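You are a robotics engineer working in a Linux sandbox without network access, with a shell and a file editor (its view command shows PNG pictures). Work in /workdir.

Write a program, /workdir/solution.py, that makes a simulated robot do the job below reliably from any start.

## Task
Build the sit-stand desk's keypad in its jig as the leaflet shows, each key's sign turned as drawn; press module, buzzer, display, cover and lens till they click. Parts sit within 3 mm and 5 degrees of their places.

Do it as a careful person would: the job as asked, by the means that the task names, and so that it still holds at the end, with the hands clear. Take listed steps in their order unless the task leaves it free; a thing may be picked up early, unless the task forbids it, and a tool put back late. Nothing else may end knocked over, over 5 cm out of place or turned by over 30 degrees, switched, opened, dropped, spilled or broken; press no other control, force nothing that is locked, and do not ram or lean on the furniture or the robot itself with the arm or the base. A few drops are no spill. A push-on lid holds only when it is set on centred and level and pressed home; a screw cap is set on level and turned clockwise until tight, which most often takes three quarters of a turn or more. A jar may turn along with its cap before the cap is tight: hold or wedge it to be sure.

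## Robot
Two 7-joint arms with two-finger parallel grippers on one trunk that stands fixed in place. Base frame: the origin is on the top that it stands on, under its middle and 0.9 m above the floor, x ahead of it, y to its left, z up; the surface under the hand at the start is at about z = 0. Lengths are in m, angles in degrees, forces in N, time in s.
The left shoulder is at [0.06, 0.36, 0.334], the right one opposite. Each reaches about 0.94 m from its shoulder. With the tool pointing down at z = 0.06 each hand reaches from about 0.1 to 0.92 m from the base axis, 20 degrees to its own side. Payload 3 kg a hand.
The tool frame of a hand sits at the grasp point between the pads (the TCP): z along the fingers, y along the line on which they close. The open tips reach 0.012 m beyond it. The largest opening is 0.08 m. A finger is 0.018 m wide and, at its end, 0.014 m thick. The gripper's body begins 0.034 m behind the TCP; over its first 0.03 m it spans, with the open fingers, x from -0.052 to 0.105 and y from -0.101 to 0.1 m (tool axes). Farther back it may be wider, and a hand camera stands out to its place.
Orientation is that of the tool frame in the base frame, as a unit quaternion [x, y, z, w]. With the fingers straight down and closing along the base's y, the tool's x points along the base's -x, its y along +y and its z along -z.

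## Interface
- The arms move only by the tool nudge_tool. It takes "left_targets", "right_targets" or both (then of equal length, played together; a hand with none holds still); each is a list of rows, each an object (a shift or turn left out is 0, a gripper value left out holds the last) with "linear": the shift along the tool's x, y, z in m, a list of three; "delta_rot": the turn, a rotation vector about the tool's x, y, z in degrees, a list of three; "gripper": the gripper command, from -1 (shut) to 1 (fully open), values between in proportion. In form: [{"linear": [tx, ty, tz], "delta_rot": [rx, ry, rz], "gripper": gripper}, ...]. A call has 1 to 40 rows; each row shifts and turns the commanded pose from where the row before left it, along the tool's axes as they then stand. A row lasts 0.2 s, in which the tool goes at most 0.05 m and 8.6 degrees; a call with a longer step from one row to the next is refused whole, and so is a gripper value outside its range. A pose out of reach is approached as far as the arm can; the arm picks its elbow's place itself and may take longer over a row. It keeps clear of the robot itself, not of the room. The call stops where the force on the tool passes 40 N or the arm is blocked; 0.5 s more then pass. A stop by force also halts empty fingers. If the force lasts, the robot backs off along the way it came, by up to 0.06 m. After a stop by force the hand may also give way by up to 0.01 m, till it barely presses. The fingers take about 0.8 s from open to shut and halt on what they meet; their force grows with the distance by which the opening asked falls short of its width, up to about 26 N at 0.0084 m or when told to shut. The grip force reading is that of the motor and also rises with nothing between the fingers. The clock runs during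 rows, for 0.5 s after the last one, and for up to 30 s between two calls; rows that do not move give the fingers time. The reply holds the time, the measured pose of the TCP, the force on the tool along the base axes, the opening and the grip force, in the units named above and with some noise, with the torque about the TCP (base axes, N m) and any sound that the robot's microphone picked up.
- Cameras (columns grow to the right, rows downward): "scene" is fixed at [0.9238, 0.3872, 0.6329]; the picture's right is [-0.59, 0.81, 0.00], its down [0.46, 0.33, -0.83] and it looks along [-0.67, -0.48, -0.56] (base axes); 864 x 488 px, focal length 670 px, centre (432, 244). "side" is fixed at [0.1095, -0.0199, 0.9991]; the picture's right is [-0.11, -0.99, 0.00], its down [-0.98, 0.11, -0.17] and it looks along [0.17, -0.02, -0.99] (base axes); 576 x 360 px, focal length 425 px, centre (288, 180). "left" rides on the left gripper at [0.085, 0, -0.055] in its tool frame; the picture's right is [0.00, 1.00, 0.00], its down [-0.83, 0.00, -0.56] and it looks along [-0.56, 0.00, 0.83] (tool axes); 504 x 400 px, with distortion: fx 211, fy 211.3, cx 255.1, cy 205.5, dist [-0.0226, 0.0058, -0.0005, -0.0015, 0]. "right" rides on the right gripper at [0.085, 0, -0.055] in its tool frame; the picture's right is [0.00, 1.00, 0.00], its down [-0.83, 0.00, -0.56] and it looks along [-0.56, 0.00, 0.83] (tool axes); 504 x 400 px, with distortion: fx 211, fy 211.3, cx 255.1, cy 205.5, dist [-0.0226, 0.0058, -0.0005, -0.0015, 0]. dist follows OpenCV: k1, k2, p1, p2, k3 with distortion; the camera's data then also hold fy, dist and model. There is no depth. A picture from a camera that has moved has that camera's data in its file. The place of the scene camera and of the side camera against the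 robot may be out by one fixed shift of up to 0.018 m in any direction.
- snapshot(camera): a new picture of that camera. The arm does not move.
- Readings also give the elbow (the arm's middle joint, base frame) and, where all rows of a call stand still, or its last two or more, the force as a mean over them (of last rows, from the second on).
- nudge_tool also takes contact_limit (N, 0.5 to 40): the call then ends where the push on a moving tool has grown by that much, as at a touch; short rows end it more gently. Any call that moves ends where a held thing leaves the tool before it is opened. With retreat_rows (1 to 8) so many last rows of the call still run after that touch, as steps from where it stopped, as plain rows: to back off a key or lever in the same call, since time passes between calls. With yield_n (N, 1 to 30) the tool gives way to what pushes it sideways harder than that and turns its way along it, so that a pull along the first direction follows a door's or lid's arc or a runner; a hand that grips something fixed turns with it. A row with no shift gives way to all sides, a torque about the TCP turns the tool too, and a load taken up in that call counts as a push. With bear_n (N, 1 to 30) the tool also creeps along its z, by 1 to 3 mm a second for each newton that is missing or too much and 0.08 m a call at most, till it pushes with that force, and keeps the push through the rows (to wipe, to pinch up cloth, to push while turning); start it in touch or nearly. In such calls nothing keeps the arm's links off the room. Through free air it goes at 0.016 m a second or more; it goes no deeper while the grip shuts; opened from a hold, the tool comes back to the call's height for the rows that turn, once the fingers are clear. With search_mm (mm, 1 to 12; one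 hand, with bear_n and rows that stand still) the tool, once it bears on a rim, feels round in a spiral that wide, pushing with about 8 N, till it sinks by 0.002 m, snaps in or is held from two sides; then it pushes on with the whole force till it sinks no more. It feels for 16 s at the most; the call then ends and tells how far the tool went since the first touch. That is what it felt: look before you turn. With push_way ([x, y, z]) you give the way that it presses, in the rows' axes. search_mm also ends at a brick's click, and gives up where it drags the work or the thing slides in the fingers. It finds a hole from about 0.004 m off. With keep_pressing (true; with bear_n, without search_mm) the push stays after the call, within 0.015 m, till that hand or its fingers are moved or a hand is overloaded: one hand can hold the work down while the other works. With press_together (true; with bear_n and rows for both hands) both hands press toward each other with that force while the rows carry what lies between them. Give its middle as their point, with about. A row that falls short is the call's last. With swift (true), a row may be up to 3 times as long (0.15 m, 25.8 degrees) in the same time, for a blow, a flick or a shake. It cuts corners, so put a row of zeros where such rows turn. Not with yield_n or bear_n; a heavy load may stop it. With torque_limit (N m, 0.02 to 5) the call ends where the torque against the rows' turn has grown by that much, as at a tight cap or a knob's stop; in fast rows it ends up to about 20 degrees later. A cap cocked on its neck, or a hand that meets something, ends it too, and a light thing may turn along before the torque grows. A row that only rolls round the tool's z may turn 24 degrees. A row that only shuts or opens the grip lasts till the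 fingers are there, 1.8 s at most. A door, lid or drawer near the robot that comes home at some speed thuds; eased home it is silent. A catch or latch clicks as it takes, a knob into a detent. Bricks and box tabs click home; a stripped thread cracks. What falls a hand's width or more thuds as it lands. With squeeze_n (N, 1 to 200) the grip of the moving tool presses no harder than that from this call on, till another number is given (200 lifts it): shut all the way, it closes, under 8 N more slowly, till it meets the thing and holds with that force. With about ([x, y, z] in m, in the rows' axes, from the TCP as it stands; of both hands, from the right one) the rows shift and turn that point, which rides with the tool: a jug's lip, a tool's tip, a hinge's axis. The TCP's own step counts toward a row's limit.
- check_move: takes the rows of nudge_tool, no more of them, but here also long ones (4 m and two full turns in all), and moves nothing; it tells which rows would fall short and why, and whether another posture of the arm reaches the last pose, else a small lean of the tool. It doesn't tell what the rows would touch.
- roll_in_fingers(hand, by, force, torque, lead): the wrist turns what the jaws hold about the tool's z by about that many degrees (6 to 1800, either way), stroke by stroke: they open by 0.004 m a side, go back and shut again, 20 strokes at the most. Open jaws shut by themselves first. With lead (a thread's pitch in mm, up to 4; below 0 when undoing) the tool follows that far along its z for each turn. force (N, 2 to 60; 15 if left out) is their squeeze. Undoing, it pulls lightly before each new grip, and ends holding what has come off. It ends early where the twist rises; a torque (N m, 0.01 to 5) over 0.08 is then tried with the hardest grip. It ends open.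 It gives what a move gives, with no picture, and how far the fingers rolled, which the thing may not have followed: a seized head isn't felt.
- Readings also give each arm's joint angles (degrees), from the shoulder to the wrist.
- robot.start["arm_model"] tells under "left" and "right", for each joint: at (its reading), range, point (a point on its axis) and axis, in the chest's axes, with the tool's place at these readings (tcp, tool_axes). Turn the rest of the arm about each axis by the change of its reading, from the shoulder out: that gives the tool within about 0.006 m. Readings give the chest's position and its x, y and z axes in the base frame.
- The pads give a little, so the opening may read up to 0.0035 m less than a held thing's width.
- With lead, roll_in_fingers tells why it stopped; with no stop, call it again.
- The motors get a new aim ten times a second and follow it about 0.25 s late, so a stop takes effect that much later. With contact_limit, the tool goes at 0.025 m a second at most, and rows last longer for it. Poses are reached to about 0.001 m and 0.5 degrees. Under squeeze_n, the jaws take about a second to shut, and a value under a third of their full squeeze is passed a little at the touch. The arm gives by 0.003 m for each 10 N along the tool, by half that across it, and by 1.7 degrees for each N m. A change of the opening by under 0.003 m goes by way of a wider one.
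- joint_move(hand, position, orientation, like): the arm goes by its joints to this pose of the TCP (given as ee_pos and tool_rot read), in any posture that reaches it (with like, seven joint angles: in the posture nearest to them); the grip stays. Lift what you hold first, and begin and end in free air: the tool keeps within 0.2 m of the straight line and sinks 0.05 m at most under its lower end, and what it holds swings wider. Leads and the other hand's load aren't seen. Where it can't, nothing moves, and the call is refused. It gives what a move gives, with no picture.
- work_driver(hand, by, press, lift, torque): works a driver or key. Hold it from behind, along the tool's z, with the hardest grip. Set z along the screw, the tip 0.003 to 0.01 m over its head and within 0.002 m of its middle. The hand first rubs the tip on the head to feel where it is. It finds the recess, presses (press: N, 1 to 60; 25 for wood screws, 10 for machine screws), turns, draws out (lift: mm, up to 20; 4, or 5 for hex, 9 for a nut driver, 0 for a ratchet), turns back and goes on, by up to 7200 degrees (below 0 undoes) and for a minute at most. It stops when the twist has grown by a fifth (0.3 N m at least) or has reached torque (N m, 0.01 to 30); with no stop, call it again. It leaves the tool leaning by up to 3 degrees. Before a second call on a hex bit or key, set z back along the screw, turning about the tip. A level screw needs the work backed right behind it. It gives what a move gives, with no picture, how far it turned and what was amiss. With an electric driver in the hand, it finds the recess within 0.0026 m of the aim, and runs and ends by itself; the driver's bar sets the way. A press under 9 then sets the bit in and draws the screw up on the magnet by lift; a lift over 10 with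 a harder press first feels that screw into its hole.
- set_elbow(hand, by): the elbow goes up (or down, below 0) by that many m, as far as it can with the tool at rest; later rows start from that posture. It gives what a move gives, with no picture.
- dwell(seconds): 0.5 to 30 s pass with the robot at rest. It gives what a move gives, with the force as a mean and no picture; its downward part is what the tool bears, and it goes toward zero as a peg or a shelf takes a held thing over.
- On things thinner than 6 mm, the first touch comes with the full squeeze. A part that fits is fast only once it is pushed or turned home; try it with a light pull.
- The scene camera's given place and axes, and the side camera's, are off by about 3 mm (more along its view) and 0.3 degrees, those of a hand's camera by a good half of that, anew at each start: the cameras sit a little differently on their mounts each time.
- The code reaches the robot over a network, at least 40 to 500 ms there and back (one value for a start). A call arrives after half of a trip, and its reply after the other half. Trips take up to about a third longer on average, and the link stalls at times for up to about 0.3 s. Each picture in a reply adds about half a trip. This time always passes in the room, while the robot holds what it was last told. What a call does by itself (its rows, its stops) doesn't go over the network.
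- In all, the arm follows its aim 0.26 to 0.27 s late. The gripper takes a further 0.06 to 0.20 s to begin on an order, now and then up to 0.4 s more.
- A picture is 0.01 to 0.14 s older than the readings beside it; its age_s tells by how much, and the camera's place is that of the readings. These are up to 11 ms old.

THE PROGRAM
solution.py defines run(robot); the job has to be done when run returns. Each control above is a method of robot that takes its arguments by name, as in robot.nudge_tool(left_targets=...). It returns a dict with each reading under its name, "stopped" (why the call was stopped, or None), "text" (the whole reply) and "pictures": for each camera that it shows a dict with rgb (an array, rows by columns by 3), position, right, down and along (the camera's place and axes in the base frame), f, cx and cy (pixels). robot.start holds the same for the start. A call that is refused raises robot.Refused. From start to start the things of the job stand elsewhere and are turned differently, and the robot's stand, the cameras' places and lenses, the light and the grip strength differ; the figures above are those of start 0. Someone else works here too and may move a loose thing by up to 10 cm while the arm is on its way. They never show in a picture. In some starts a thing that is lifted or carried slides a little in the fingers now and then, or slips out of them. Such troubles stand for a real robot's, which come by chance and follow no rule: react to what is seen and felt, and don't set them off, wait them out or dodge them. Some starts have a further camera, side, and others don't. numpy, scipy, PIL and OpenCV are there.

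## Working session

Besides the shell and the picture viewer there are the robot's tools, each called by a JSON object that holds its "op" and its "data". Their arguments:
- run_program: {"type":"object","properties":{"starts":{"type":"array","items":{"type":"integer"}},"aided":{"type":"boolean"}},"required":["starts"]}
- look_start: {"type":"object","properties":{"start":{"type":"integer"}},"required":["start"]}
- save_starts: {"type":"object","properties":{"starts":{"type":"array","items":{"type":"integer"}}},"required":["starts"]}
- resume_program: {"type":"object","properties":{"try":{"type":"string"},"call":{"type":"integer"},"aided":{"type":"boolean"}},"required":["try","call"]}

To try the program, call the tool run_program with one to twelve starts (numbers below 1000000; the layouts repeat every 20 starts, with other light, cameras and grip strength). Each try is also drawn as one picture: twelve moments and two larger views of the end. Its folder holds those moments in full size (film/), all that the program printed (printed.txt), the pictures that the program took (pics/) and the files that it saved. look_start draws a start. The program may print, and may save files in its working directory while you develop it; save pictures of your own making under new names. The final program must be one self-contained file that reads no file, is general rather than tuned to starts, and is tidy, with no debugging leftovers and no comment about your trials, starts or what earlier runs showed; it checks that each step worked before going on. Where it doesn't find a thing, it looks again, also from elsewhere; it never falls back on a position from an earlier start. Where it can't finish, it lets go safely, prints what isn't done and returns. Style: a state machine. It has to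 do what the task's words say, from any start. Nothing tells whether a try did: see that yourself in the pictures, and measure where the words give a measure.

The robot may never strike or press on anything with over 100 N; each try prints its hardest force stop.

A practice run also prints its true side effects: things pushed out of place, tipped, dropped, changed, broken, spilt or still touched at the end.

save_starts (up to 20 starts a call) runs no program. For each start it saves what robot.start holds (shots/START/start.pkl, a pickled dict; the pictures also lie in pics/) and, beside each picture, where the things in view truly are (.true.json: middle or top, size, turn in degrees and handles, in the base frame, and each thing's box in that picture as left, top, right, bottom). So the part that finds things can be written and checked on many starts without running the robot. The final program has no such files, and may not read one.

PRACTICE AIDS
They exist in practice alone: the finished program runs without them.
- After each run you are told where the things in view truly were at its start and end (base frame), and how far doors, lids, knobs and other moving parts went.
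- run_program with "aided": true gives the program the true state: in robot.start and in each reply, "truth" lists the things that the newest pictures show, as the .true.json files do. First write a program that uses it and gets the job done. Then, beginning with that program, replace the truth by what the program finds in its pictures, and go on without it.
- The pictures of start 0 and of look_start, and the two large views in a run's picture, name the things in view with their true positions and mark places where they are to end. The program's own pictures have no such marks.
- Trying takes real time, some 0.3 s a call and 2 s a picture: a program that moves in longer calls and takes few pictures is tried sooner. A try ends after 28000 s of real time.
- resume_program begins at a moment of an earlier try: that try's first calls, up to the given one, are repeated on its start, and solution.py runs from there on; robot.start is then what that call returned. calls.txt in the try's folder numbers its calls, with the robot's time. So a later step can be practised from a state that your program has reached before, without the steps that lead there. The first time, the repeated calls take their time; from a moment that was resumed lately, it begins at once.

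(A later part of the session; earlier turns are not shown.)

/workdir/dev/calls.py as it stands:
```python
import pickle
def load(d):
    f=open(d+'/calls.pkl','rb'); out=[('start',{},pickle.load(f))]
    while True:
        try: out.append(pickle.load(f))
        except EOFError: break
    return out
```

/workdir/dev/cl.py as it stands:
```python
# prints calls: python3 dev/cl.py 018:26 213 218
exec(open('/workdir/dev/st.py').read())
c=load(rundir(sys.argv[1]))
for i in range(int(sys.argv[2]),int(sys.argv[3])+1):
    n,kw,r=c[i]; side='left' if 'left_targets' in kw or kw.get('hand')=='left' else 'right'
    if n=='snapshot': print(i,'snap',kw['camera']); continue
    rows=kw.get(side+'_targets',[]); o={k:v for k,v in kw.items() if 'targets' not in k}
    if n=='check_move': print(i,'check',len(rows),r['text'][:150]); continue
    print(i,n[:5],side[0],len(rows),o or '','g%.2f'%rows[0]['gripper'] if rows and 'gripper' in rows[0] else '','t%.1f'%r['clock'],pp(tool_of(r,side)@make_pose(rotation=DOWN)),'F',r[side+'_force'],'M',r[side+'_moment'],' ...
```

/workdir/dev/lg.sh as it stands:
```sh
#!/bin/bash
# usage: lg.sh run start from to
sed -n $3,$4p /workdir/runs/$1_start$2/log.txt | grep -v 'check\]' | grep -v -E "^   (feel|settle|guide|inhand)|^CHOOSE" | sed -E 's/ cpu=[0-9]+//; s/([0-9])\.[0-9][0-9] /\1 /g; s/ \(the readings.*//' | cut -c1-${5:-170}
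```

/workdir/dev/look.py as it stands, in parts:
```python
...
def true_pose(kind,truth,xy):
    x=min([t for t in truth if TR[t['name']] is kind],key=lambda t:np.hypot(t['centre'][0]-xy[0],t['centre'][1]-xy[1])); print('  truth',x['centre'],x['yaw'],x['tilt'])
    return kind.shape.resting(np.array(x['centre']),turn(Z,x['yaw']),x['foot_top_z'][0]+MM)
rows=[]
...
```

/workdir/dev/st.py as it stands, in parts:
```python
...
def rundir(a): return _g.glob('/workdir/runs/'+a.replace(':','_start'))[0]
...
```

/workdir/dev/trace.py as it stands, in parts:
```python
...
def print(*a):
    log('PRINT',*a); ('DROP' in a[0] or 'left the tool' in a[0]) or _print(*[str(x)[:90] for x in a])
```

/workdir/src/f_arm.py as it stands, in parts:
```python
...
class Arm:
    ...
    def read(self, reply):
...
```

```bash
cd /workdir; cat > dev/tr.py <<'E'
# truth track: python3 dev/tr.py 040:103 145 260 board [name2 ...]
exec(open('/workdir/dev/st.py').read())
c=load(rundir(sys.argv[1])); last={}
for i in range(int(sys.argv[2]),min(len(c),int(sys.argv[3])+1)):
    for name in sys.argv[4:]:
        s=[([round(v*1e3) for v in t['centre']],round(t['yaw']),t['tilt'],[round(v*1e3) for v in t['foot_top_z']]) for t in c[i][2].get('truth') or [] if name in t['name']]
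        new=[x for x in s if not any(np.abs(np.subtract(x[0],y[0])).max()<2 and abs(x[2]-y[2])<3 for y in last.get(name,[]))]
        if new: print(i,name,*new); last[name]=last.get(name,[])[-5:]+new
E
python3 dev/tr.py 040:103 145 260 board frame display; python3 dev/cl.py 040:103 219 233 | cut -c1-200
```

```text
145 board ([429, 185, 31], -90, 0, [28, 33]) ([335, 50, 8], -90, 0, [0, 16])
145 frame ([331, 59, 13], -84, 0, [8, 19])
145 display ([281, 191, 13], 37, 0, [8, 18]) ([340, -212, 19], -90, 0, [16, 22])
147 board ([291, 82, 25], -88, 9, [19, 32])
179 board ([290, 82, 31], -88, 5, [26, 36])
179 frame ([331, 58, 25], -84, 0, [19, 30])
182 board ([256, 79, 26], -89, 19, [14, 37])
182 frame ([371, 80, 27], -90, 0, [22, 33])
183 frame ([370, 80, 20], -90, 0, [14, 25])
184 frame ([370, 80, 13], -90, 0, [8, 19])
221 board ([256, 79, 27], -89, 16, [13, 41])
221 display ([281, 191, 26], 37, 0, [20, 31])
224 board ([259, 67, 46], -91, 18, [12, 81])
224 display ([286, 162, 63], 45, 2, [57, 69])
228 board ([260, 63, 53], -92, 22, [12, 95])
228 display ([289, 157, 77], 48, 5, [70, 84])
232 board ([261, 61, 58], -93, 25, [12, 104])
232 display ([291, 154, 86], 50, 7, [78, 94])
236 board ([262, 58, 63], -94, 28, [12, 115])
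236 display ([294, 149, 97], 53, 8, [89, 106])
240 board ([264, 54, 68], -95, 32, [12, 125])
240 display ([298, 143, 108], 55, 9, [98, 117])
241 display ([340, -213, 19], -90, 0, [16, 22])
244 board ([198, -172, 11], -142, 0, [8, 13])
244 display ([293, -121, 24], 90, 1, [18, 29])
245 display ([293, -121, 18], 90, 1, [13, 24])
246 display ([294, -121, 16], 90, 15, [8, 24])
219 nudge r 1 {'squeeze_n': 6} g-1.00 t263.9 280.90 191.00 21.80 0.07 -0.22 36.98 F [0.7, 0.3, -0.2] M [-0.04, -0.02, -0.01] o23.8 6.6 [54, 39, 13, 115, -18, 28, 43]  
220 nudge r 2 {'squeeze_n': 200} g-1.00 t264.9 280.90 191.00 21.70 0.07 -0.22 36.98 F [1.8, 0.0, 0.1] M [0.0, -0.01, 0.0] o23.3 19.9 [54, 39, 13, 115, -18, 28, 43]  
221 nudge r 3 {'contact_limit': 8}  t266.1 280.80 191.10 34.20 0.07 -0.22 36.98 F [0.1, 0.0, -0.6] M [-0.02, 0.01, 0.01] o23.3 20.5 [54, 37, 14, 116, -17, 29, 43]  
222 check 11 every row is in reach
223 check 12 every row is in reach
224 nudge r 12   t268.0 285.80 161.20 71.60 2.11 -0.61 45.03 F [1.1, 4.2, 0.9] M [-0.03, 0.02, -0.09] o23.3 20.0 [48, 29, 17, 124, -17, 27, 33] stopped in row 5 (right hand): the force on the to 
225 nudge r 3   t269.2 285.70 161.40 71.30 2.11 -0.61 45.03 F [0.0, 4.8, 0.8] M [-0.01, 0.05, -0.04] o23.3 19.8 [48, 29, 17, 124, -17, 27, 34]  
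226 check 10 every row is in reach
227 check 11 every row is in reach
228 nudge r 11   t270.8 288.90 156.50 85.70 4.22 -1.00 48.20 F [0.3, 4.2, 0.7] M [0.04, 0.03, -0.07] o23.3 20.2 [46, 27, 19, 126, -17, 25, 30] stopped in row 4 (right hand): the force on the to 
229 nudge r 3   t272.1 288.60 156.60 85.60 4.37 -1.06 48.20 F [-0.1, 3.3, 1.2] M [0.0, 0.05, -0.05] o23.3 20.6 [46, 26, 18, 127, -17, 25, 30]  
230 check 10 every row is in reach
231 check 11 every row is in reach
232 nudge r 11   t273.7 291.10 152.60 94.80 5.75 -1.73 50.26 F [0.4, 3.1, 2.0] M [-0.01, 0.04, -0.04] o23.3 20.0 [45, 25, 19, 128, -17, 23, 27] stopped in row 4 (right hand): the force on the to 
233 nudge r 3   t274.9 291.10 152.70 94.80 5.75 -1.73 50.26 F [1.0, 3.5, 1.0] M [0.01, -0.02, -0.05] o23.3 20.0 [45, 25, 19, 128, -17, 23, 27]  
```

```bash
cd /workdir; python3 dev/tr.py 040:97 214 600 buzzer; python3 dev/cl.py 040:97 570 578 | cut -c1-220;  python3 dev/cl.py 040:97 333 337 | cut -c1-220; python3 dev/tr.py 040:97 560 600 sponge
```

```text
214 buzzer ([201, 50, 25], -83, 1, [20, 30])
216 buzzer ([224, 25, 21], -135, 0, [16, 26])
570 check 33 every row is in reach
571 check 34 every row is in reach
572 nudge l 34   t1022.5 372.50 512.00 74.80 4.99 -0.14 70.12 F [-0.8, -0.2, 1.6] M [0.11, -0.11, -0.01] o25.1 0.0 [-32, 4, 2, 165, -29, 9, 68] stopped in row 30 (left hand): the force on the to 
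573 nudge l 1   t1023.6 372.50 511.50 73.80 4.68 -0.07 70.44 F [-0.9, 0.0, 0.1] M [0.03, -0.06, -0.01] o25.1 0.0 [-33, 5, 3, 165, -27, 9, 67]  
574 check 10 every row is in reach
575 check 8 every row is in reach
576 check 9 every row is in reach
577 nudge l 9   t1027.4 376.60 511.60 75.70 6.19 -0.30 72.41 F [0.2, 0.5, -0.2] M [-0.04, 0.05, -0.03] o25.1 0.0 [-30, 5, -1, 164, -34, 9, 75] stopped in row 5 (left hand): the force on the too 
578 nudge l 1   t1028.6 376.10 510.80 74.10 5.61 -0.27 72.82 F [-0.5, -1.2, 1.0] M [0.05, 0.01, 0.01] o25.1 0.0 [-30, 5, 0, 164, -32, 9, 74]  
333 nudge r 2 {'squeeze_n': 200} g-1.00 t590.4 205.80 144.70 35.30 25.91 0.31 91.00 F [-0.4, -0.2, 0.2] M [0.0, 0.03, 0.01] o0.0 0.0 [66, 33, -2, 139, -39, -20, 13]  
334 nudge r 3   t592.0 205.90 134.10 56.00 25.91 0.31 91.00 F [0.2, -0.4, 0.0] M [-0.02, 0.02, -0.01] o0.0 0.0 [63, 29, -1, 142, -41, -18, 14]  
335 check 35 every row is in reach
336 nudge r 35   t597.5 232.30 -54.60 96.60 19.39 -0.15 67.83 F [0.8, 0.3, -0.1] M [0.05, 0.06, 0.01] o0.0 0.1 [-16, 10, 63, 172, -24, -12, 1] stopped in row 11 (right hand): the arm was blocke 
337 nudge r 1   t598.6 232.10 -54.20 96.60 19.55 -0.15 67.99 F [-0.2, 0.0, 0.7] M [0.01, -0.02, -0.01] o0.0 0.0 [-16, 10, 63, 172, -24, -12, 0]  Traceback (most recent call last):
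  File "/workdir/dev/tr.py", line 6, in <module>
    s=[([round(v*1e3) for v in t['centre']],round(t['yaw']),t['tilt'],[round(v*1e3) for v in t['foot_top_z']]) for t in c[i][2].get('truth') or [] if name in t['name']]
                                                  ~^^^^^^^
KeyError: 'yaw'
```

```bash
cd /workdir; for s in 100 102 105; do echo "=== $s"; dev/lg.sh 040 $s 30 135 150 | grep -v -E '^(RECOVER|PICK|INSPECT)' | head -42;  python3 dev/tr.py 040:$s 140 900 board; done
```

```text
=== 100
   plan right circuit board direct cost 0.4 open 64 grasp 429 85 27 0 0 89.56
   measure circuit board 429 85 16 0 0 -90 0 moved 0.1 2
   plan right circuit board direct cost -1.2 open 64 grasp 429 85 27 0 0 89.60
   closed 49.2
CARRY #163 t=190.4 right circuit board
   [165 nudge] stopped in row 5 (right hand): the held thing left the tool; the commanded pose is now the measured one
PRINT circuit board: stopped in row 5 (right hand): the held thing left the tool; the commanded pose is now the measured one
SEARCH #168 t=195.9 right circuit board
   found circuit board 373 46 20 -0 27 -89 0.70
   plan right radio module shift cost 2.2 open 19 grasp 331 103 25 21 -38 -150.91
   measure radio module 335 106 9 -0 0 27 0 moved 0.8 2
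   plan right radio module shift cost 0.5 open 19 grasp 332 104 24 20 -38 -152.06
   closed 11.1
LAY_DOWN #195 t=235.4 right circuit board
   plan right stand key shift cost 1.8 open 36 grasp 333 56 25 -4 -22 168.92
   measure stand key 351 52 8 0 -0 151 0 moved 0.3 2
   plan right stand key shift cost 0.0 open 35 grasp 333 56 25 -4 -22 168.60
   closed 21.5
LAY_DOWN #220 t=321.9 right circuit board
   plan right circuit board shift cost 1.3 open 59 grasp 374 46 27 0 0 90.19
   measure circuit board 373 46 20 -0 27 -89 0 moved 0.0 2
   vanished key dome 428 -50 8 0 -0 -0.00
SEARCH #236 t=339.2 right circuit board
   found key dome 309 63 23 -45 60 141 0.49
SEARCH #244 t=345.2 right circuit board
SEARCH #319 t=404.1 left circuit board
SEARCH #393 t=478.4 right circuit board
SEARCH #467 t=552.3 left circuit board
SEARCH #541 t=622.2 right circuit board
PRINT The circuit board is not to be found.
LEAVE #541 t=622.2 right circuit board
PRINT Not done: circuit board, radio module, buzzer, display, key dome, key dome, key dome, key dome, key frame, arrow key, arrow key, sit key, stand 
real s 1181 cpu s 233 calls 543
140 board ([430, 85, 19], -90, 0, [16, 21]) ([335, -50, 8], -90, 0, [0, 16])
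163 board ([429, 84, 31], -90, 0, [28, 33])
165 board ([375, 46, 22], -89, 28, [8, 36])
195 board ([377, 46, 24], -90, 32, [8, 39])
198 board ([377, 46, 21], -90, 27, [8, 35])
220 board ([381, 45, 26], -90, 41, [8, 45])
223 board ([402, 45, 33], -90, 95, [8, 58])
224 board ([335, -50, 8], -90, 0, [0, 16])
226 board ([415, 45, 18], -91, 179, [15, 20])
=== 102
   closed 49.4
CARRY #140 t=211.5 right circuit board
   INJECT 8 8 [('circuit board', [0.231, 0.119, 0.023], -89.0, 30)]
PRINT circuit board: DROP
SEARCH #146 t=220.3 right circuit board
   found circuit board 230 118 21 -0 29 -89 0.88
   plan right key dome shift cost 0.4 open 30 grasp 149 57 22 0 0 -180.00
   measure key dome 149 57 9 0 0 0 0 moved 0.3 2
   plan right key dome shift cost -1.3 open 30 grasp 149 57 22 0 0 -180.00
   closed 14.3
LAY_DOWN #172 t=254.1 right circuit board
   plan right circuit board shift cost 1.3 open 58 grasp 230 118 30 0 0 90.55
   measure circuit board 230 118 21 -0 29 -89 0 moved 0.2 2
   plan right circuit board shift cost -0.3 open 58 grasp 230 118 30 0 0 90.47
   [198 nudge] stopped in row 2 (right hand): the force on the tool passed its limit at 40 N
   closed 12.8
PRINT circuit board: the fingers did not close on it
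   plan right circuit board shift cost 1.7 open 58 grasp 230 103 30 0 0 90.47
   measure circuit board 228 121 21 0 31 -90 0 moved 3.0 2
   plan right circuit board shift cost 0.2 open 58 grasp 229 106 28 0 0 89.95
   closed 25.6
PRINT circuit board: the fingers did not close on it
   plan right circuit board shift cost 1.7 open 58 grasp 229 136 28 0 0 89.95
   measure circuit board 234 122 19 0 26 -90 0 moved 6.5 2
   plan right circuit board shift cost 0.3 open 60 grasp 235 137 29 0 0 89.42
   [234 nudge] stopped in row 2 (right hand): the force on the tool passed its limit at 40 N
   closed 15.7
PRINT circuit board: the fingers did not close on it
   plan right circuit board shift cost 1.2 open 60 grasp 235 122 29 0 0 89.42
   measure circuit board 240 66 18 0 22 88 0 moved 56.5 2
   plan right circuit board shift cost 1.9 open 61 grasp 240 66 29 0 0 88.63
   measure circuit board 240 66 18 0 22 88 0 moved 0.4 2
   plan right circuit board shift cost 0.4 open 61 grasp 240 66 28 0 0 88.70
   closed 0.0
PRINT circuit board: the fingers did not close on it
   plan right circuit board shift cost 2.3 open 61 grasp 240 81 28 0 0 88.70
   measure circuit board 263 68 12 0 7 97 0 moved 24.3 2
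RECONSIDER #270 t=383.6 right circuit board
PRINT circuit board: there is no way to take it
   [274 set_e] right hand out of reach, approached as far as the arm can: row 1
   unwound right 240 81 64 0 0 88 [60.0, 19.0, 7.0, 141.0, -7.0, 20.0, -16.0] -> 379 -150 300 -0 -0 -0 [16.0, -28.0, 17.0, 151.0, 9.0, 56.0, 26.0]
SEARCH #275 t=399.1 right circuit board
140 board ([380, 235, 30], -90, 0, [28, 33]) ([285, 100, 8], -90, 0, [0, 16])
142 board ([231, 119, 23], -89, 30, [8, 37])
197 board ([239, 119, 22], -90, 27, [8, 35])
198 board ([245, 120, 28], -91, 48, [8, 49])
199 board ([230, 121, 23], -90, 31, [8, 38])
215 board ([236, 121, 21], -89, 26, [8, 34])
216 board ([238, 122, 24], -89, 35, [8, 41])
217 board ([236, 123, 21], -90, 26, [8, 34])
233 board ([243, 122, 20], -91, 23, [8, 32])
234 board ([249, 124, 26], -91, 41, [8, 44])
235 board ([242, 124, 20], -91, 22, [8, 32])
259 board ([257, 126, 15], -83, 7, [8, 23])
272 board ([285, 100, 8], -90, 0, [0, 16])
=== 105
   closed 49.8
CARRY #145 t=167.3 right circuit board
   INJECT 6 8 [('circuit board', [0.316, 0.101, 0.021], -90.0, 11)]
PRINT circuit board: DROP
SEARCH #151 t=174.4 right circuit board
   found circuit board 316 100 19 3 -9 -90 0.92
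   plan right circuit board shift cost 3.9 open 63 grasp 316 145 32 0 0 89.33
   measure circuit board 316 100 19 3 -9 -90 0 moved 0.3 2
   plan right circuit board shift cost 2.3 open 63 grasp 316 145 32 0 0 89.25
   closed 22.5
PRINT circuit board: the fingers did not close on it
   [182 set_e] right hand out of reach, approached as far as the arm can: row 1
   unwound right 316 145 46 -0 0 89 [33.0, 36.0, 28.0, 121.0, -33.0, 31.0, -4.0] -> 379 -150 300 -0 -0 0 [15.0, -28.0, 18.0, 151.0, 10.0, 57.0, 25.0]
   plan right circuit board shift cost 4.3 open 63 grasp 316 130 32 0 0 89.25
   measure circuit board 316 100 19 3 -9 -90 0 moved 0.0 2
SEARCH #191 t=234.1 right circuit board
SEARCH #199 t=240.1 right circuit board
SEARCH #274 t=296.3 left circuit board
SEARCH #348 t=362.5 right circuit board
   found circuit board 309 101 26 -0 -30 -89 0.41
   plan left circuit board shift cost 1.4 open 58 grasp 309 101 33 0 0 -89.79
   measure circuit board 309 101 26 -0 -30 -89 0 moved 0.0 2
SEARCH #431 t=453.8 left circuit board
   found circuit board 309 44 24 0 -33 89 0.41
   plan left circuit board shift cost 1.8 open 57 grasp 308 29 34 0 0 -90.63
   measure circuit board 309 44 24 1 -37 90 0 moved 0.6 2
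RECONSIDER #447 t=470.0 left circuit board
PRINT circuit board: there is no way to take it
   [451 set_e] left hand out of reach, approached as far as the arm can: row 1
   unwound left 308 29 70 -0 -0 -90 [83.0, 13.0, -26.0, 153.0, 20.0, 16.0, -52.0] -> 379 149 300 0 -0 0 [16.0, -28.0, 17.0, 151.0, 10.0, 57.0, 26.0]
SEARCH #452 t=479.3 left circuit board
SEARCH #460 t=483.3 left circuit board
   found circuit board 309 44 25 0 -39 89 0.64
RECONSIDER #535 t=541.4 right circuit board
PRINT circuit board: there is no way to take it
   [539 set_e] right hand out of reach, approached as far as the arm can: row 1
   unwound right 411 -260 118 -33 0 90 [79.0, 6.0, -52.0, 151.0, -35.0, 47.0, -34.0] -> 380 -150 299 -0 -0 -0 [16.0, -28.0, 17.0, 151.0, 9.0, 57.0, 26
SEARCH #540 t=572.9 right circuit board
SEARCH #548 t=577.3 right circuit board
SEARCH #622 t=633.5 left circuit board
SEARCH #696 t=701.4 right circuit board
SEARCH #770 t=770.1 left circuit board
140 board ([430, 185, 19], -90, 0, [16, 21]) ([335, 50, 8], -90, 0, [0, 16])
145 board ([429, 186, 31], -90, 0, [28, 33])
147 board ([316, 101, 21], -90, 11, [8, 34])
175 board ([312, 101, 21], -90, 13, [8, 34])
176 board ([310, 101, 24], -90, 25, [8, 40])
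177 board ([308, 102, 27], -89, 38, [8, 45])
```

```bash
cd /workdir; wc -l src/*.py; ls dev; cat src/h_job.py
```

```text
   134 src/a_geometry.py
   245 src/b_shapes.py
   222 src/c_vision.py
   201 src/d_search.py
   287 src/e_bench.py
   229 src/f_arm.py
   322 src/g_plan.py
   574 src/h_job.py
  2214 total
P1.pkl
P2.pkl
__pycache__
build.sh
cal4.pkl
calls.py
cams.py
cl.py
common.py
data.py
e1.py
e2.py
e3.py
e4.py
e5.py
e6.py
ed.py
explib.py
fit0.py
fitko.py
fitko2.py
geo.py
ih.py
inject.py
j1.py
k1.py
lg.sh
lib.py
look.py
m1.py
m2.py
m3.py
m4.py
m5.py
m6.py
mk.sh
mki.sh
mont.py
norm.py
p1.py
p2.py
p3.py
q1.py
q2.py
q3.py
q4.py
r1.py
r2.py
r3.py
recorder.py
replay.py
s1.py
s2.py
s3.py
s4.py
s5.py
st.py
summ.py
surv.py
sv.py
t1.py
t10.py
t11.py
t2.py
t3.py
t4.py
t5.py
t6.py
t7.py
t8.py
t9.py
tr.py
trace.py
x19.py
x21.py
x22.py
x_keep.py
x_lens.py
x_map.py
x_map2.py
x_park.py
x_pull.py
x_stop.py
zz.py


# ---------------------------------------------------------------- the job

# Where each hand's camera looks straight down from, for the left arm; the right one is its mirror image.
SURVEY_SPOTS = [(0.36, 0.38), (0.26, 0.28), (0.23, 0.19), (0.23, 0.08), (0.23, -0.03),
                (0.41, -0.03), (0.41, 0.08), (0.41, 0.19), (0.41, 0.30)]
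SCAN_SHIFTS = (0.0, -0.025, 0.025, 0.05)        # of these spots, each time that they are gone over
OVERHEAD = 34       # the pitch at which the camera looks straight down
SAME_POSE, LIKE_POSE = (2 * MM, 3), (4 * MM, 20)        # in distance and degrees
COVERS = {FRAME: (DOME,), COVER: (ARROW, SIT, STAND)}


class State(Enum):
    CLEAR_VIEW = auto()
    FIND_LEAFLET = auto()
    SURVEY = auto()
    NEXT_STEP = auto()
    REVIEW = auto()
    SEARCH = auto()
    CHOOSE_GRASP = auto()
    RECONSIDER = auto()
    INSPECT = auto()
    PICK = auto()
    CARRY = auto()
    INSERT = auto()
    LAY_DOWN = auto()
    CHECK = auto()
    PRESS = auto()
    RECOVER = auto()
    LEAVE = auto()
    END = auto()


# How often a state may come up within one step, and how many steps may be begun, before the job gives up.
LIMITS = {State.NEXT_STEP: 2 * len(STEPS), State.SURVEY: 3, State.SEARCH: 24, State.RECONSIDER: 4,
          State.INSPECT: 30, State.INSERT: 12, State.LAY_DOWN: 12, State.CHECK: 16, State.RECOVER: 12}


class Job:
    """The state machine. Each state is a method of the same name that returns the next state."""

    def __init__(self, robot):
        self.sounds = []                    # of catches, since the step began
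        self.arms = [Arm(robot, side, self.sounds) for side in ('right', 'left')]
        self.bench = Bench()
        self.planner = Planner(self.bench, self.arms)
        self.step = self.plan = None
        self.held = self.grip = None        # the thing in the hand, and its pose in the tool frame
        self.inspected = None               # the thing that was last measured from close by
        self.placed = None                  # the thing that lies at the step's place and is yet to be checked
        self.astray = None                  # where a thing was last, if it has just gone missing
        self.barred = []                    # arms and tool poses that went wrong or are out of reach
        self.unmovable = []                 # things for which there was no other spot
        self.reviewed = False               # whether the parts that the step will cover are known to lie right
        self.sag = 0.0                      # how far the held thing seems to have slid toward the fingertips
        self.scans = self.looks = self.misses = self.presses = 0
        self.scan_shifts = itertools.cycle(SCAN_SHIFTS)
        self.visits = Counter()

    def run(self):
        state = State.CLEAR_VIEW
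        while state is not State.END:
            self.visits[state] += 1
            if self.visits[state] > LIMITS.get(state, np.inf):
                state = State.LEAVE
            try:
                state = getattr(self, state.name.lower())()
            except Trouble as trouble:
                print(f'{self.step.kind.name if self.step else "Preparing"}: {trouble}')
                state = State.RECOVER

    @property
    def latched(self):
        """Whether the step's part has clicked home, and has not popped out of its catch since."""
        return bool(self.sounds) and self.sounds[-1] != 'pop'

    # -------- moving and looking

    def use(self, arm):
        """Puts the other arm out of the way."""
        if arm is not self.arm:
            self.park()
            self.arm = arm
            arm.stand_back(0)

    def park(self):
        if not self.arm.resting:
            self.loosen()
            self.travel(self.arm.rest)

    def go(self, *goals, **options):
        if not self.arm.move(*goals, **options):
            raise Trouble(self.arm.stopped or 'the hand did not arrive')

    def reach(self, goal):
        """Takes the hand to a goal by the first free route that the arm can follow. Tells whether it got there."""
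        arm = self.arm
        for failed in range(3):
            routes = self.planner.routes(arm, goal, arm.width, self.held, self.grip)
            route = next((route for route in itertools.islice(routes, failed, 6) if arm.can_reach(*route)), None)
            if route is None:
                break
            if arm.move(*route):
                return True
            if arm.stopped:
                raise Trouble(arm.stopped)
        return False

    def travel(self, goal):
        if not self.reach(goal):
            self.unwind()
            if not self.reach(goal):
                raise Trouble('no free way for the hand')

    def unwind(self):
        """Works the hand up and out into the open as far as the arm lets it, and there takes up an easy posture."""
        arm, points = self.arm, hand_points(self.arm.width, self.held, self.grip)
        middle = tool_pose((0.38, 0.15 * arm.sign, 0.3), 0)
        onward = [lambda pose: shifted(pose, 0.05 * Z), arm.roomy, inward,
                  lambda pose: make_pose(middle[:3, 3], pose[:3, :3])]
        for further in onward * 2:
            goal = further(arm.aim)
            if (gap_between(arm.aim, middle)[0] > 0.05 and gap_between(arm.aim, goal)[0] > 5 * MM
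                    and self.planner.is_free_way(arm, arm.aim, [goal, goal], points, MM)):
                arm.move(goal)
        if arm.pose[2, 3] > 0.15:
            arm.move_by_joints(middle)

    def loosen(self):
        if self.arm.wound_up:
            self.unwind()

    def can_work_at(self, tool):
        arm, above = self.arm, backed_off(tool, HOVER)
        idle = next(other for other in self.arms if other is not arm)
        if idle.resting and np.linalg.norm((apply(tool, -WRIST_BACK * Z) - idle.shoulder)[:2]) < 0.2:
            idle.stand_back(110)
        return any(arm.can_reach(by_way(arm.aim), by_way(above), above, tool) for by_way in (arm.roomy, inward))

    def is_barred(self, plan):
        return (plan.seat is None and plan.thing in self.unmovable
                or any(arm is plan.arm and np.less(gap_between(pose, tool), near).all()
                       for arm, pose, near in self.barred for tool in plan.tools))

    def is_in_reach(self, plan):
        self.use(plan.arm)
        for tool in [plan.grasp] if self.inspected is plan.thing else plan.tools:
            if not self.can_work_at(tool):
                self.barred.append((plan.arm, tool, SAME_POSE))
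                return False
        return True

    def look_from(self, poses):
        """A picture from the first of the poses that the hand can take; the list is empty if there is none."""
        for pose in poses:
            if (self.arm.strain(pose, self.arm.width) < 3
                    and self.planner.fits(pose, self.arm.width, self.bench.obstacles(), margin=5 * MM)
                    and self.can_work_at(pose) and self.reach(pose)):
                return [self.arm.look()]
        return []

    def look_at(self, point, pitch):
        yaw = self.arm.wrist(self.arm.aim)[0]
        return self.look_from(looking_at(point, yaw + more, pitch, 0.14) for more in (0, 90, -90))

    def second_look(self, point, tool):
        """A picture of a point from another side than the camera has with the tool at a pose."""
        yaw, lean, _ = self.arm.wrist(tool)
        pitch = lean @ turn(Z, yaw) @ Y
        pitches = [other for other in ((25, 10, 0, 40, -10) if pitch < 15 else (0, 10, -10, 25, 40))
                   if abs(other - pitch) > 18]
        poses = [looking_at(point, yaw + more, other, distance)
                 for more in (0, 30, -30) for other in pitches for distance in (0.14, 0.17)]
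        return self.look_from(poses + [backed_off(tool, 2.5 * HOVER)])

    def scan(self):
        """Pictures of the whole work place, taken by both hands."""
        views, shift = [], next(self.scan_shifts)
        for arm in sorted(self.arms, key=lambda arm: arm.resting):
            self.use(arm)
            arm.open_to(FULL_OPENING, 0.01)
            own = []
            for x, y in SURVEY_SPOTS:
                own += self.look_from(looking_at((x + more, (y + shift) * arm.sign, 0), -90 * arm.sign, OVERHEAD, 0.21)
                                      for more in (0, 0.03, 0.06, -0.03))
            if own:
                arm.mount.balance(own)
            views += own
        if not views:
            raise Trouble('the hands cannot look over the work place')
        return views

    def look_around(self, point):
        self.arm.open_to(FULL_OPENING, 0.03)
        yaws = self.arm.wrist(self.arm.aim)[0], -90 * self.arm.sign
        return [view for shift in (0.05 * Y, -0.05 * Y)
                for view in self.look_from(looking_at(point + shift + more * X, yaw, OVERHEAD, 0.17)
                                           for more in (0, -0.05, 0.05) for yaw in yaws)]

    def calibrate(self):
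        """Measures the jig and how the working hand's camera sits, from several sides."""
        arm, bench, views = self.arm, self.bench, []
        for yaw, pitch, distance in ((90, 30, 0.16), (90, 0, 0.13), (180, 0, 0.13), (0, -10, 0.15), (0, 30, 0.16)):
            views += self.look_from([looking_at(bench.jig[:3, 3], -yaw * arm.sign, pitch, distance)])
        fit = fit_shape(JIG.shape, bench.jig, views, (5, 5, 0.1, 0.1, 0.1, 2), (8, 6, 4, 3, 2, 1.5), mount=arm.mount)
        if len(views) < 2 or fit.score < 0.65 - 0.05 * self.visits[State.SURVEY]:
            raise Trouble('the jig cannot be measured')
        return fit.pose

    # -------- states: getting to know the work place

    def clear_view(self):
        for arm in self.arms:
            self.arm = arm
            arm.stand_back(0)
            x, y, z = arm.pose[:3, 3]
            self.go(tool_pose((x, y, max(z, 0.35)), 0), tool_pose((min(x, 0.38), y, 0.35), 0), arm.rest)
            arm.open_to(FULL_OPENING)
        return State.FIND_LEAFLET

    def find_leaflet(self):
        for arm, pitch in itertools.product(self.arms, (-10, -20)):
            self.use(arm)
            views = [view for y in (0.12, -0.08)
                     for view in self.look_from([tool_pose((0.34, y * arm.sign, 0.22), 0, pitch)])]
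            self.bench.leaflet = len(views) == 2 and locate_leaflet(*views) or None
            if self.bench.leaflet:
                return State.SURVEY
        print('The leaflet is not to be seen.')
        return State.LEAVE

    def survey(self):
        bench = self.bench
        views = self.scan()
        bench.mat = locate_mat(views)
        bench.jig = bench.mat and bench.find_jig(views)
        if bench.jig is None:
            return State.SURVEY
        jigs = []
        for arm in sorted(self.arms, key=lambda arm: arm.resting):
            self.use(arm)
            jigs.append(self.calibrate())
        bench.jig = flat_pose([*np.mean(jigs, axis=0)[:2, 3], JIG_TOP], np.mean([yaw_of(jig) for jig in jigs]))
        for view in views:
            view.remount()
        bench.mat = locate_mat(views)
        bench.search(views, layers=[0])
        return State.NEXT_STEP

    def next_step(self):
        self.step = next((step for step in STEPS if step not in self.bench.built), None)
        self.visits = Counter({State.NEXT_STEP: self.visits[State.NEXT_STEP]})
        self.sounds.clear()
        self.barred, self.unmovable, self.scans, self.presses = [], [], 0, 0
        self.bench.least = FOUND
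        if self.step is None:
            return State.LEAVE
        self.loosen()
        self.reviewed = False
        return State.CHOOSE_GRASP

    def review(self):
        """Looks over the parts that only lie in their places, before the next one covers them."""
        bench, arm, self.reviewed = self.bench, self.arm, True
        steps = [step for step in bench.built if step.kind in COVERS[self.step.kind]]
        middle = np.mean([bench.place_of(step)[:3, 3] for step in steps], axis=0)
        arm.open_to(FULL_OPENING, 0.03)
        views = self.look_at(middle, OVERHEAD) + self.look_at(middle, 5)
        for step in steps if views else ():
            thing = bench.measure_placed(step, views)
            if thing.score < 0.3 or np.greater(bench.offset(step, thing), (2.5 * MM, 2.5 * MM, 8)).any():
                print(f'{step.kind.name}: it is no longer in its place')
                del bench.built[step]
                bench.loose += [thing] * (thing.score > FOUND)
        return State.CHOOSE_GRASP if all(step in bench.built for step in steps) else State.NEXT_STEP

    def search(self):
        """Looks for the missing parts: around where one went astray, or else everywhere."""
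        bench, point = self.bench, self.astray
        self.astray = self.inspected = None
        if point is None and self.scans == len(SCAN_SHIFTS):
            print(f'The {self.step.kind.name} is not to be found.')
            return State.LEAVE
        self.loosen()
        if point is None:
            bench.least = FOUND - 0.03 * self.scans
            self.scans += 1
            views = self.scan()
        else:
            views = self.look_around(point)
        if views:
            bench.drop_vanished(views)
            if point is None and self.scans % 2 == 0:
                bench.mistaken.clear()
            bench.search(views)
        return State.CHOOSE_GRASP

    # -------- states: taking a part

    def choose_grasp(self):
        bench, step = self.bench, self.step
        things = [thing for thing in bench.loose if thing.kind is step.kind]
        if not things or self.astray is not None or bench.missing() and not self.visits[State.SEARCH]:
            return State.SEARCH
        for thing in things:
            if self.presses == 0 and bench.is_on_place(step, thing) and self.look_at(thing.centre, 10):
                self.placed = thing
                return State.CHECK
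        if step.kind in COVERS and not self.reviewed and not bench.is_buried(step):
            return State.REVIEW
        for plans in self.planner.plans(step, things):
            for plan in itertools.islice(itertools.filterfalse(self.is_barred, plans), 20):
                if self.is_in_reach(plan):
                    self.plan = plan
                    distance, angle = gap_between(self.arm.pose, backed_off(plan.grasp, HOVER))
                    ready = self.inspected is plan.thing and distance < 0.012 and angle < 12
                    return State.PICK if ready else State.INSPECT
        self.astray = things[0].centre
        return State.RECONSIDER

    def reconsider(self):
        """With no way to take a part, starts afresh: from an easy posture, and with a new look at it."""
        print(f'{self.step.kind.name}: there is no way to take it')
        self.unwind()
        self.bench.loose = [thing for thing in self.bench.loose if thing.kind is not self.step.kind]
        self.barred, self.scans = [], 0
        return State.SEARCH

    def inspect(self):
        plan, arm, bench = self.plan, self.arm, self.bench
        thing, hover = plan.thing, backed_off(plan.grasp, HOVER)
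        self.inspected = None
        arm.open_to(plan.opening, 4 * MM)
        views = self.second_look(thing.centre, plan.grasp)
        if not self.reach(hover):
            self.barred.append((arm, plan.grasp, SAME_POSE))
            if not views:
                self.unwind()
            return State.CHOOSE_GRASP
        views.append(arm.look())
        known, before = [thing, *bench.loose], thing.pose
        bench.measure(thing, views)
        bench.drop_vanished(views[-1:])
        self.astray = next((other.centre for other in known if other not in bench.loose), None)
        if thing in bench.loose:
            self.inspected, self.scans, self.looks = thing, 0, self.looks + 1
            confirmed = self.astray is None and np.less(gap_between(before, thing.pose), (MM, 4)).all()
            if self.looks > 2 and confirmed and self.is_in_reach(plan):
                return State.PICK
        return State.CHOOSE_GRASP

    def pick(self):
        plan, arm = self.plan, self.arm
        thing, self.inspected, self.looks = plan.thing, None, 0
        arm.open_to(plan.opening)
        self.go(backed_off(plan.grasp, HOVER))
        self.barred.append((arm, plan.grasp, LIKE_POSE))
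        if not arm.feel(plan.grasp[:3, 2] * (HOVER - 8 * MM), limit=4, step=4 * MM):
            raise Trouble('the fingers met something on the way down')
        arm.settle(backed_off(plan.grasp, 8 * MM), gains=(0.7, 0.4))
        if arm.feel(plan.grasp[:3, 2] * 8 * MM, limit=4):
            for _ in range(4):
                if gap_between(arm.pose, plan.grasp)[0] > 0.9 * MM:
                    arm.settle(plan.grasp, gains=(0.5,))
        if gap_between(arm.pose, plan.grasp)[0] > 2.5 * MM:
            raise Trouble('the fingers did not get all the way down')
        bite = apply(thing.pose, thing.kind.shape.skin)[:, 2].max() - apply(plan.grasp, TIP * Z)[2]
        if bite < 2 * MM and thing.kind is BOARD:
            arm.feel((bite - 2.6 * MM) * Z, limit=2, step=MM)
        arm.grip()
        grip = inverse(arm.pose) @ thing.pose if plan.bar else grip_of(thing, arm.pose)
        width = plan.bar or width_in(thing.kind, grip)
        if not -4 * MM < arm.opening - width < (2 if plan.seat is not None else 6) * MM:
            if arm.opening > 2 * MM:
                arm.set_width(plan.opening)
            raise Trouble('the fingers did not close on it')
        self.held, self.grip, arm.width = thing, grip, max(width, arm.opening)
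        self.bench.loose.remove(thing)
        self.misses = self.presses = 0
        lifts = [12 * MM * way / way[2] for way in (Z, Z - plan.grasp[:3, 2], -plan.grasp[:3, 2])]
        lift = min(lifts, key=lambda lift: sum(arm.crowding(shifted(arm.aim, share * lift), width) for share in (0.5, 1)))
        if not arm.feel(lift, limit=8, step=4 * MM):
            raise Trouble(arm.stopped or 'it does not come up')
        self.barred.pop()
        return State.LAY_DOWN if plan.seat is None else State.CARRY

    def reach_free_spot(self):
        layings = self.planner.layings(self.arm, self.held, self.grip, self.arm.width)
        return any(self.can_work_at(tool) and self.reach(shifted(tool, 12 * MM * Z))
                   for tool in itertools.islice(layings, 12))

    def lay_down(self):
        arm, held, bench = self.arm, self.held, self.bench
        if not self.reach_free_spot():
            self.unwind()
            if not self.reach_free_spot():
                print(f'{held.kind.name}: there is no free spot for it, so it goes back')
                self.unmovable.append(held)
                self.travel(shifted(held.pose @ inverse(self.grip), 12 * MM * Z))
        lowest = apply(arm.pose, hand_points(arm.width, held, self.grip))[:, 2].min()
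        if arm.feel(-7 * MM * Z):
            arm.feel(-Z * (lowest - 4 * MM), step=MM)
        self.release(10 * MM)
        if tilt_of(held.pose) > 8:
            bench.loose.remove(held)
            self.astray = held.centre
        if self.visits[State.LAY_DOWN] % 4 == 0:
            self.unwind()
        self.barred = [(arm, pose, near) for arm, pose, near in self.barred if near is LIKE_POSE]
        return State.CHOOSE_GRASP

    def release(self, spare):
        """Lets the held thing go, which makes it a loose thing again, and backs off as far as the arm can."""
        arm = self.arm
        self.held.pose = arm.pose @ self.grip
        self.bench.loose.append(self.held)
        self.held = None
        arm.set_width(arm.width + spare)
        arm.move(backed_off(arm.aim, HOVER), step=0.02)

    # -------- states: putting a part in

    def tool_goal(self):
        return self.bench.place_of(self.step) @ inverse(self.step.pose) @ self.plan.seat @ inverse(self.grip)

    def carry(self):
        arm, step = self.arm, self.step
        hover = shifted(self.tool_goal(), Z * (step.entry + 18) * MM)
        if gap_between(arm.pose, hover)[0] < 0.03:
            self.go(hover)
        else:
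            self.travel(hover)
        view = arm.look()
        fit = self.measure_held(view)
        expected, centre = view.tool @ self.grip, step.kind.shape.centre
        distance, angle = gap_between(expected, fit.pose)
        if step.kind.small:
            rays = unit(np.array([apply(expected, centre), apply(fit.pose, centre)]) - view.eye)
            distance = np.linalg.norm(rays[1] - rays[0]) * np.linalg.norm(expected[:3, 3] - view.eye)
        if abs(arm.opening - arm.width) > 4 * MM or fit.score < 0.25:
            raise Trouble('it is not in the fingers as it was')
        if distance > 1.7 * MM or angle > (10 if step.kind.small else 1):
            print(f'{step.kind.name}: it has slid in the fingers')
            self.grip = inverse(view.tool) @ fit.pose
            self.misses += 1
            can_go_on = (not step.kind.small and self.misses < 4 and angle < 15
                         and self.planner.has_room(step, self.tool_goal(), arm.width))
            return State.CARRY if can_go_on else State.LAY_DOWN
        self.sag = max(0.0, (apply(fit.pose, centre) - apply(expected, centre)) @ view.tool[:3, 2])
        self.bench.line_up(step.guide, [view], step.kind.shape.blocks_at(view.tool @ self.grip, 1 * MM))
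        return State.INSERT

    def measure_held(self, view):
        """The held part as it sits in the fingers, between which it can only slide and pivot."""
        shape, axes, expected = self.held.kind.shape, view.tool[:3, :3], view.tool @ self.grip
        starts = [slide(shape, shape.turned(expected, turn(self.grip[1, :3], pitch)), [view], 6 * MM,
                        axes=(0.3 * axes[:, 0], axes[:, 2])).pose for pitch in (0, -3, 3, -7, 7, -14, 14)]
        plain, *others = [fit_shape(shape, start, [view], (0.5, 0.2, 1.0, 0.1, 3, 0.1), (3, 2, 1.5), axes=axes)
                          for start in [expected, *starts]]
        return max([plain] + [fit for fit in others if fit.score > plain.score + 0.1], key=lambda fit: fit.score)

    def insert(self):
        arm, step = self.arm, self.step
        goal = self.tool_goal()
        rest = max(min(self.sag, 2 * MM), self.bench.place_of(step)[2, 3] + step.floor * MM - apply(goal, TIP * Z)[2])

        def is_above(height):
            return arm.holds and not self.latched and arm.pose[2, 3] - goal[2, 3] - rest > height

        def lower():
            arm.feel(Z * (goal[2, 3] - 3 * MM - arm.pose[2, 3]))

        above = shifted(goal, Z * (step.entry + 2) * MM)
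        self.go(above, step=0.01)
        arm.settle(above)
        lower()
        for radius in (0.8 * MM, 1.4 * MM):
            if is_above(0.9 * MM):
                arm.wiggle(goal[:3, 3], radius)
                lower()
        if is_above(1.4 * MM) and step.kind is not DOME:
            arm.bear(8, search_mm=3)
        if is_above(1.4 * MM):
            print(f'{step.kind.name}: it does not go in')
            self.go(shifted(arm.aim, Z * (step.entry + 4) * MM), step=0.004)
            self.misses += 1
            if self.misses < 2:
                return State.CARRY
            self.astray = self.bench.place_of(step)[:3, 3]
            return State.LAY_DOWN
        self.placed = self.held
        self.release(6 * MM)
        return State.CHECK

    def check(self):
        arm, step, bench = self.arm, self.step, self.bench
        place = bench.place_of(step)
        thing = bench.measure_placed(step, [arm.look()] + self.second_look(place[:3, 3], arm.aim))
        bench.loose.remove(self.placed)
        on_place = thing.score > 0.4 and bench.is_on_place(step, thing)
        home = on_place and np.less(bench.offset(step, thing)[1:], (1.5 * MM, 4.5)).all()
        elsewhere = thing.score > 0.6 and np.greater(bench.offset(step, thing), (3.5 * MM, 4 * MM, 8)).any()
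        if self.latched and not elsewhere if step.clicks else home:
            bench.record(step, thing.pose if home else bench.place_of(step))
            return State.NEXT_STEP
        if on_place or thing.score > FOUND:
            bench.loose.append(thing)
            self.placed = thing
        else:
            self.astray = place[:3, 3]
        if on_place and self.presses < 3:
            return State.PRESS
        raise Trouble('it is not home')

    def press(self):
        """Pushes a part home with the fingertips, no harder than it takes, since more can spring a catch again."""
        arm, step = self.arm, self.step
        size, place = step.kind.shape.size, self.bench.place_of(step)
        self.presses += 1
        arm.set_width(max(0.0, size[1] - 0.026) if size[1] > 0.03 else 0.0)
        yaw = min((yaw_of(place), yaw_of(place) + 180), key=lambda yaw: arm.effort(tool_pose(place[:3, 3], yaw)))
        for share in (0,) if step.kind.small else (0, -0.42, 0.42):
            top = tool_pose(apply(place, (share * size[0], 0, size[2] + TIP)), yaw)
            self.travel(shifted(top, 10 * MM * Z))
            heard = len(self.sounds)
            arm.feel(-14 * MM * Z)
            for force in (6, 10, 15, 22) if step.clicks else (6,):
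                if len(self.sounds) == heard:
                    arm.bear(force)
            self.go(backed_off(arm.aim, HOVER), step=0.02)
            if self.latched:
                break
        arm.set_width(size[1] + 0.02)
        return State.CHECK

    # -------- states: when it goes wrong, and the end

    def recover(self):
        arm = self.arm
        if self.bench.jig is None or self.step is None:
            arm.move(backed_off(arm.aim, 0.02))
            return State.SURVEY if self.bench.leaflet else State.CLEAR_VIEW
        if self.held:
            arm.send([{}] * 3, arm.aim)
            if arm.holds:
                return State.LAY_DOWN
            self.held, self.astray, self.reviewed = None, arm.pose[:3, 3] * [1, 1, 0], False
            arm.set_width(arm.width + 6 * MM)
        if not arm.move(backed_off(arm.aim, max(0.0, CARRY_HEIGHT + TIP - arm.pose[2, 3])), step=0.01):
            self.unwind()
        self.inspected = None
        return State.CHOOSE_GRASP

    def leave(self):
        arm = self.arm
        if self.held:
            arm.feel(-Z * arm.pose[2, 3])
            arm.set_width(arm.width + 8 * MM)
            self.held = None
            arm.move(backed_off(arm.aim, HOVER), step=0.02)
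        try:
            self.park()
        except Trouble:
            arm.move(shifted(arm.aim, 0.1 * Z))
        left = [step.kind.name for step in STEPS if step not in self.bench.built]
        print('Not done: ' + ', '.join(left) if left else 'The keypad is built.')
        return State.END


def run(robot):
    cv2.setNumThreads(1)
    Job(robot).run()
```

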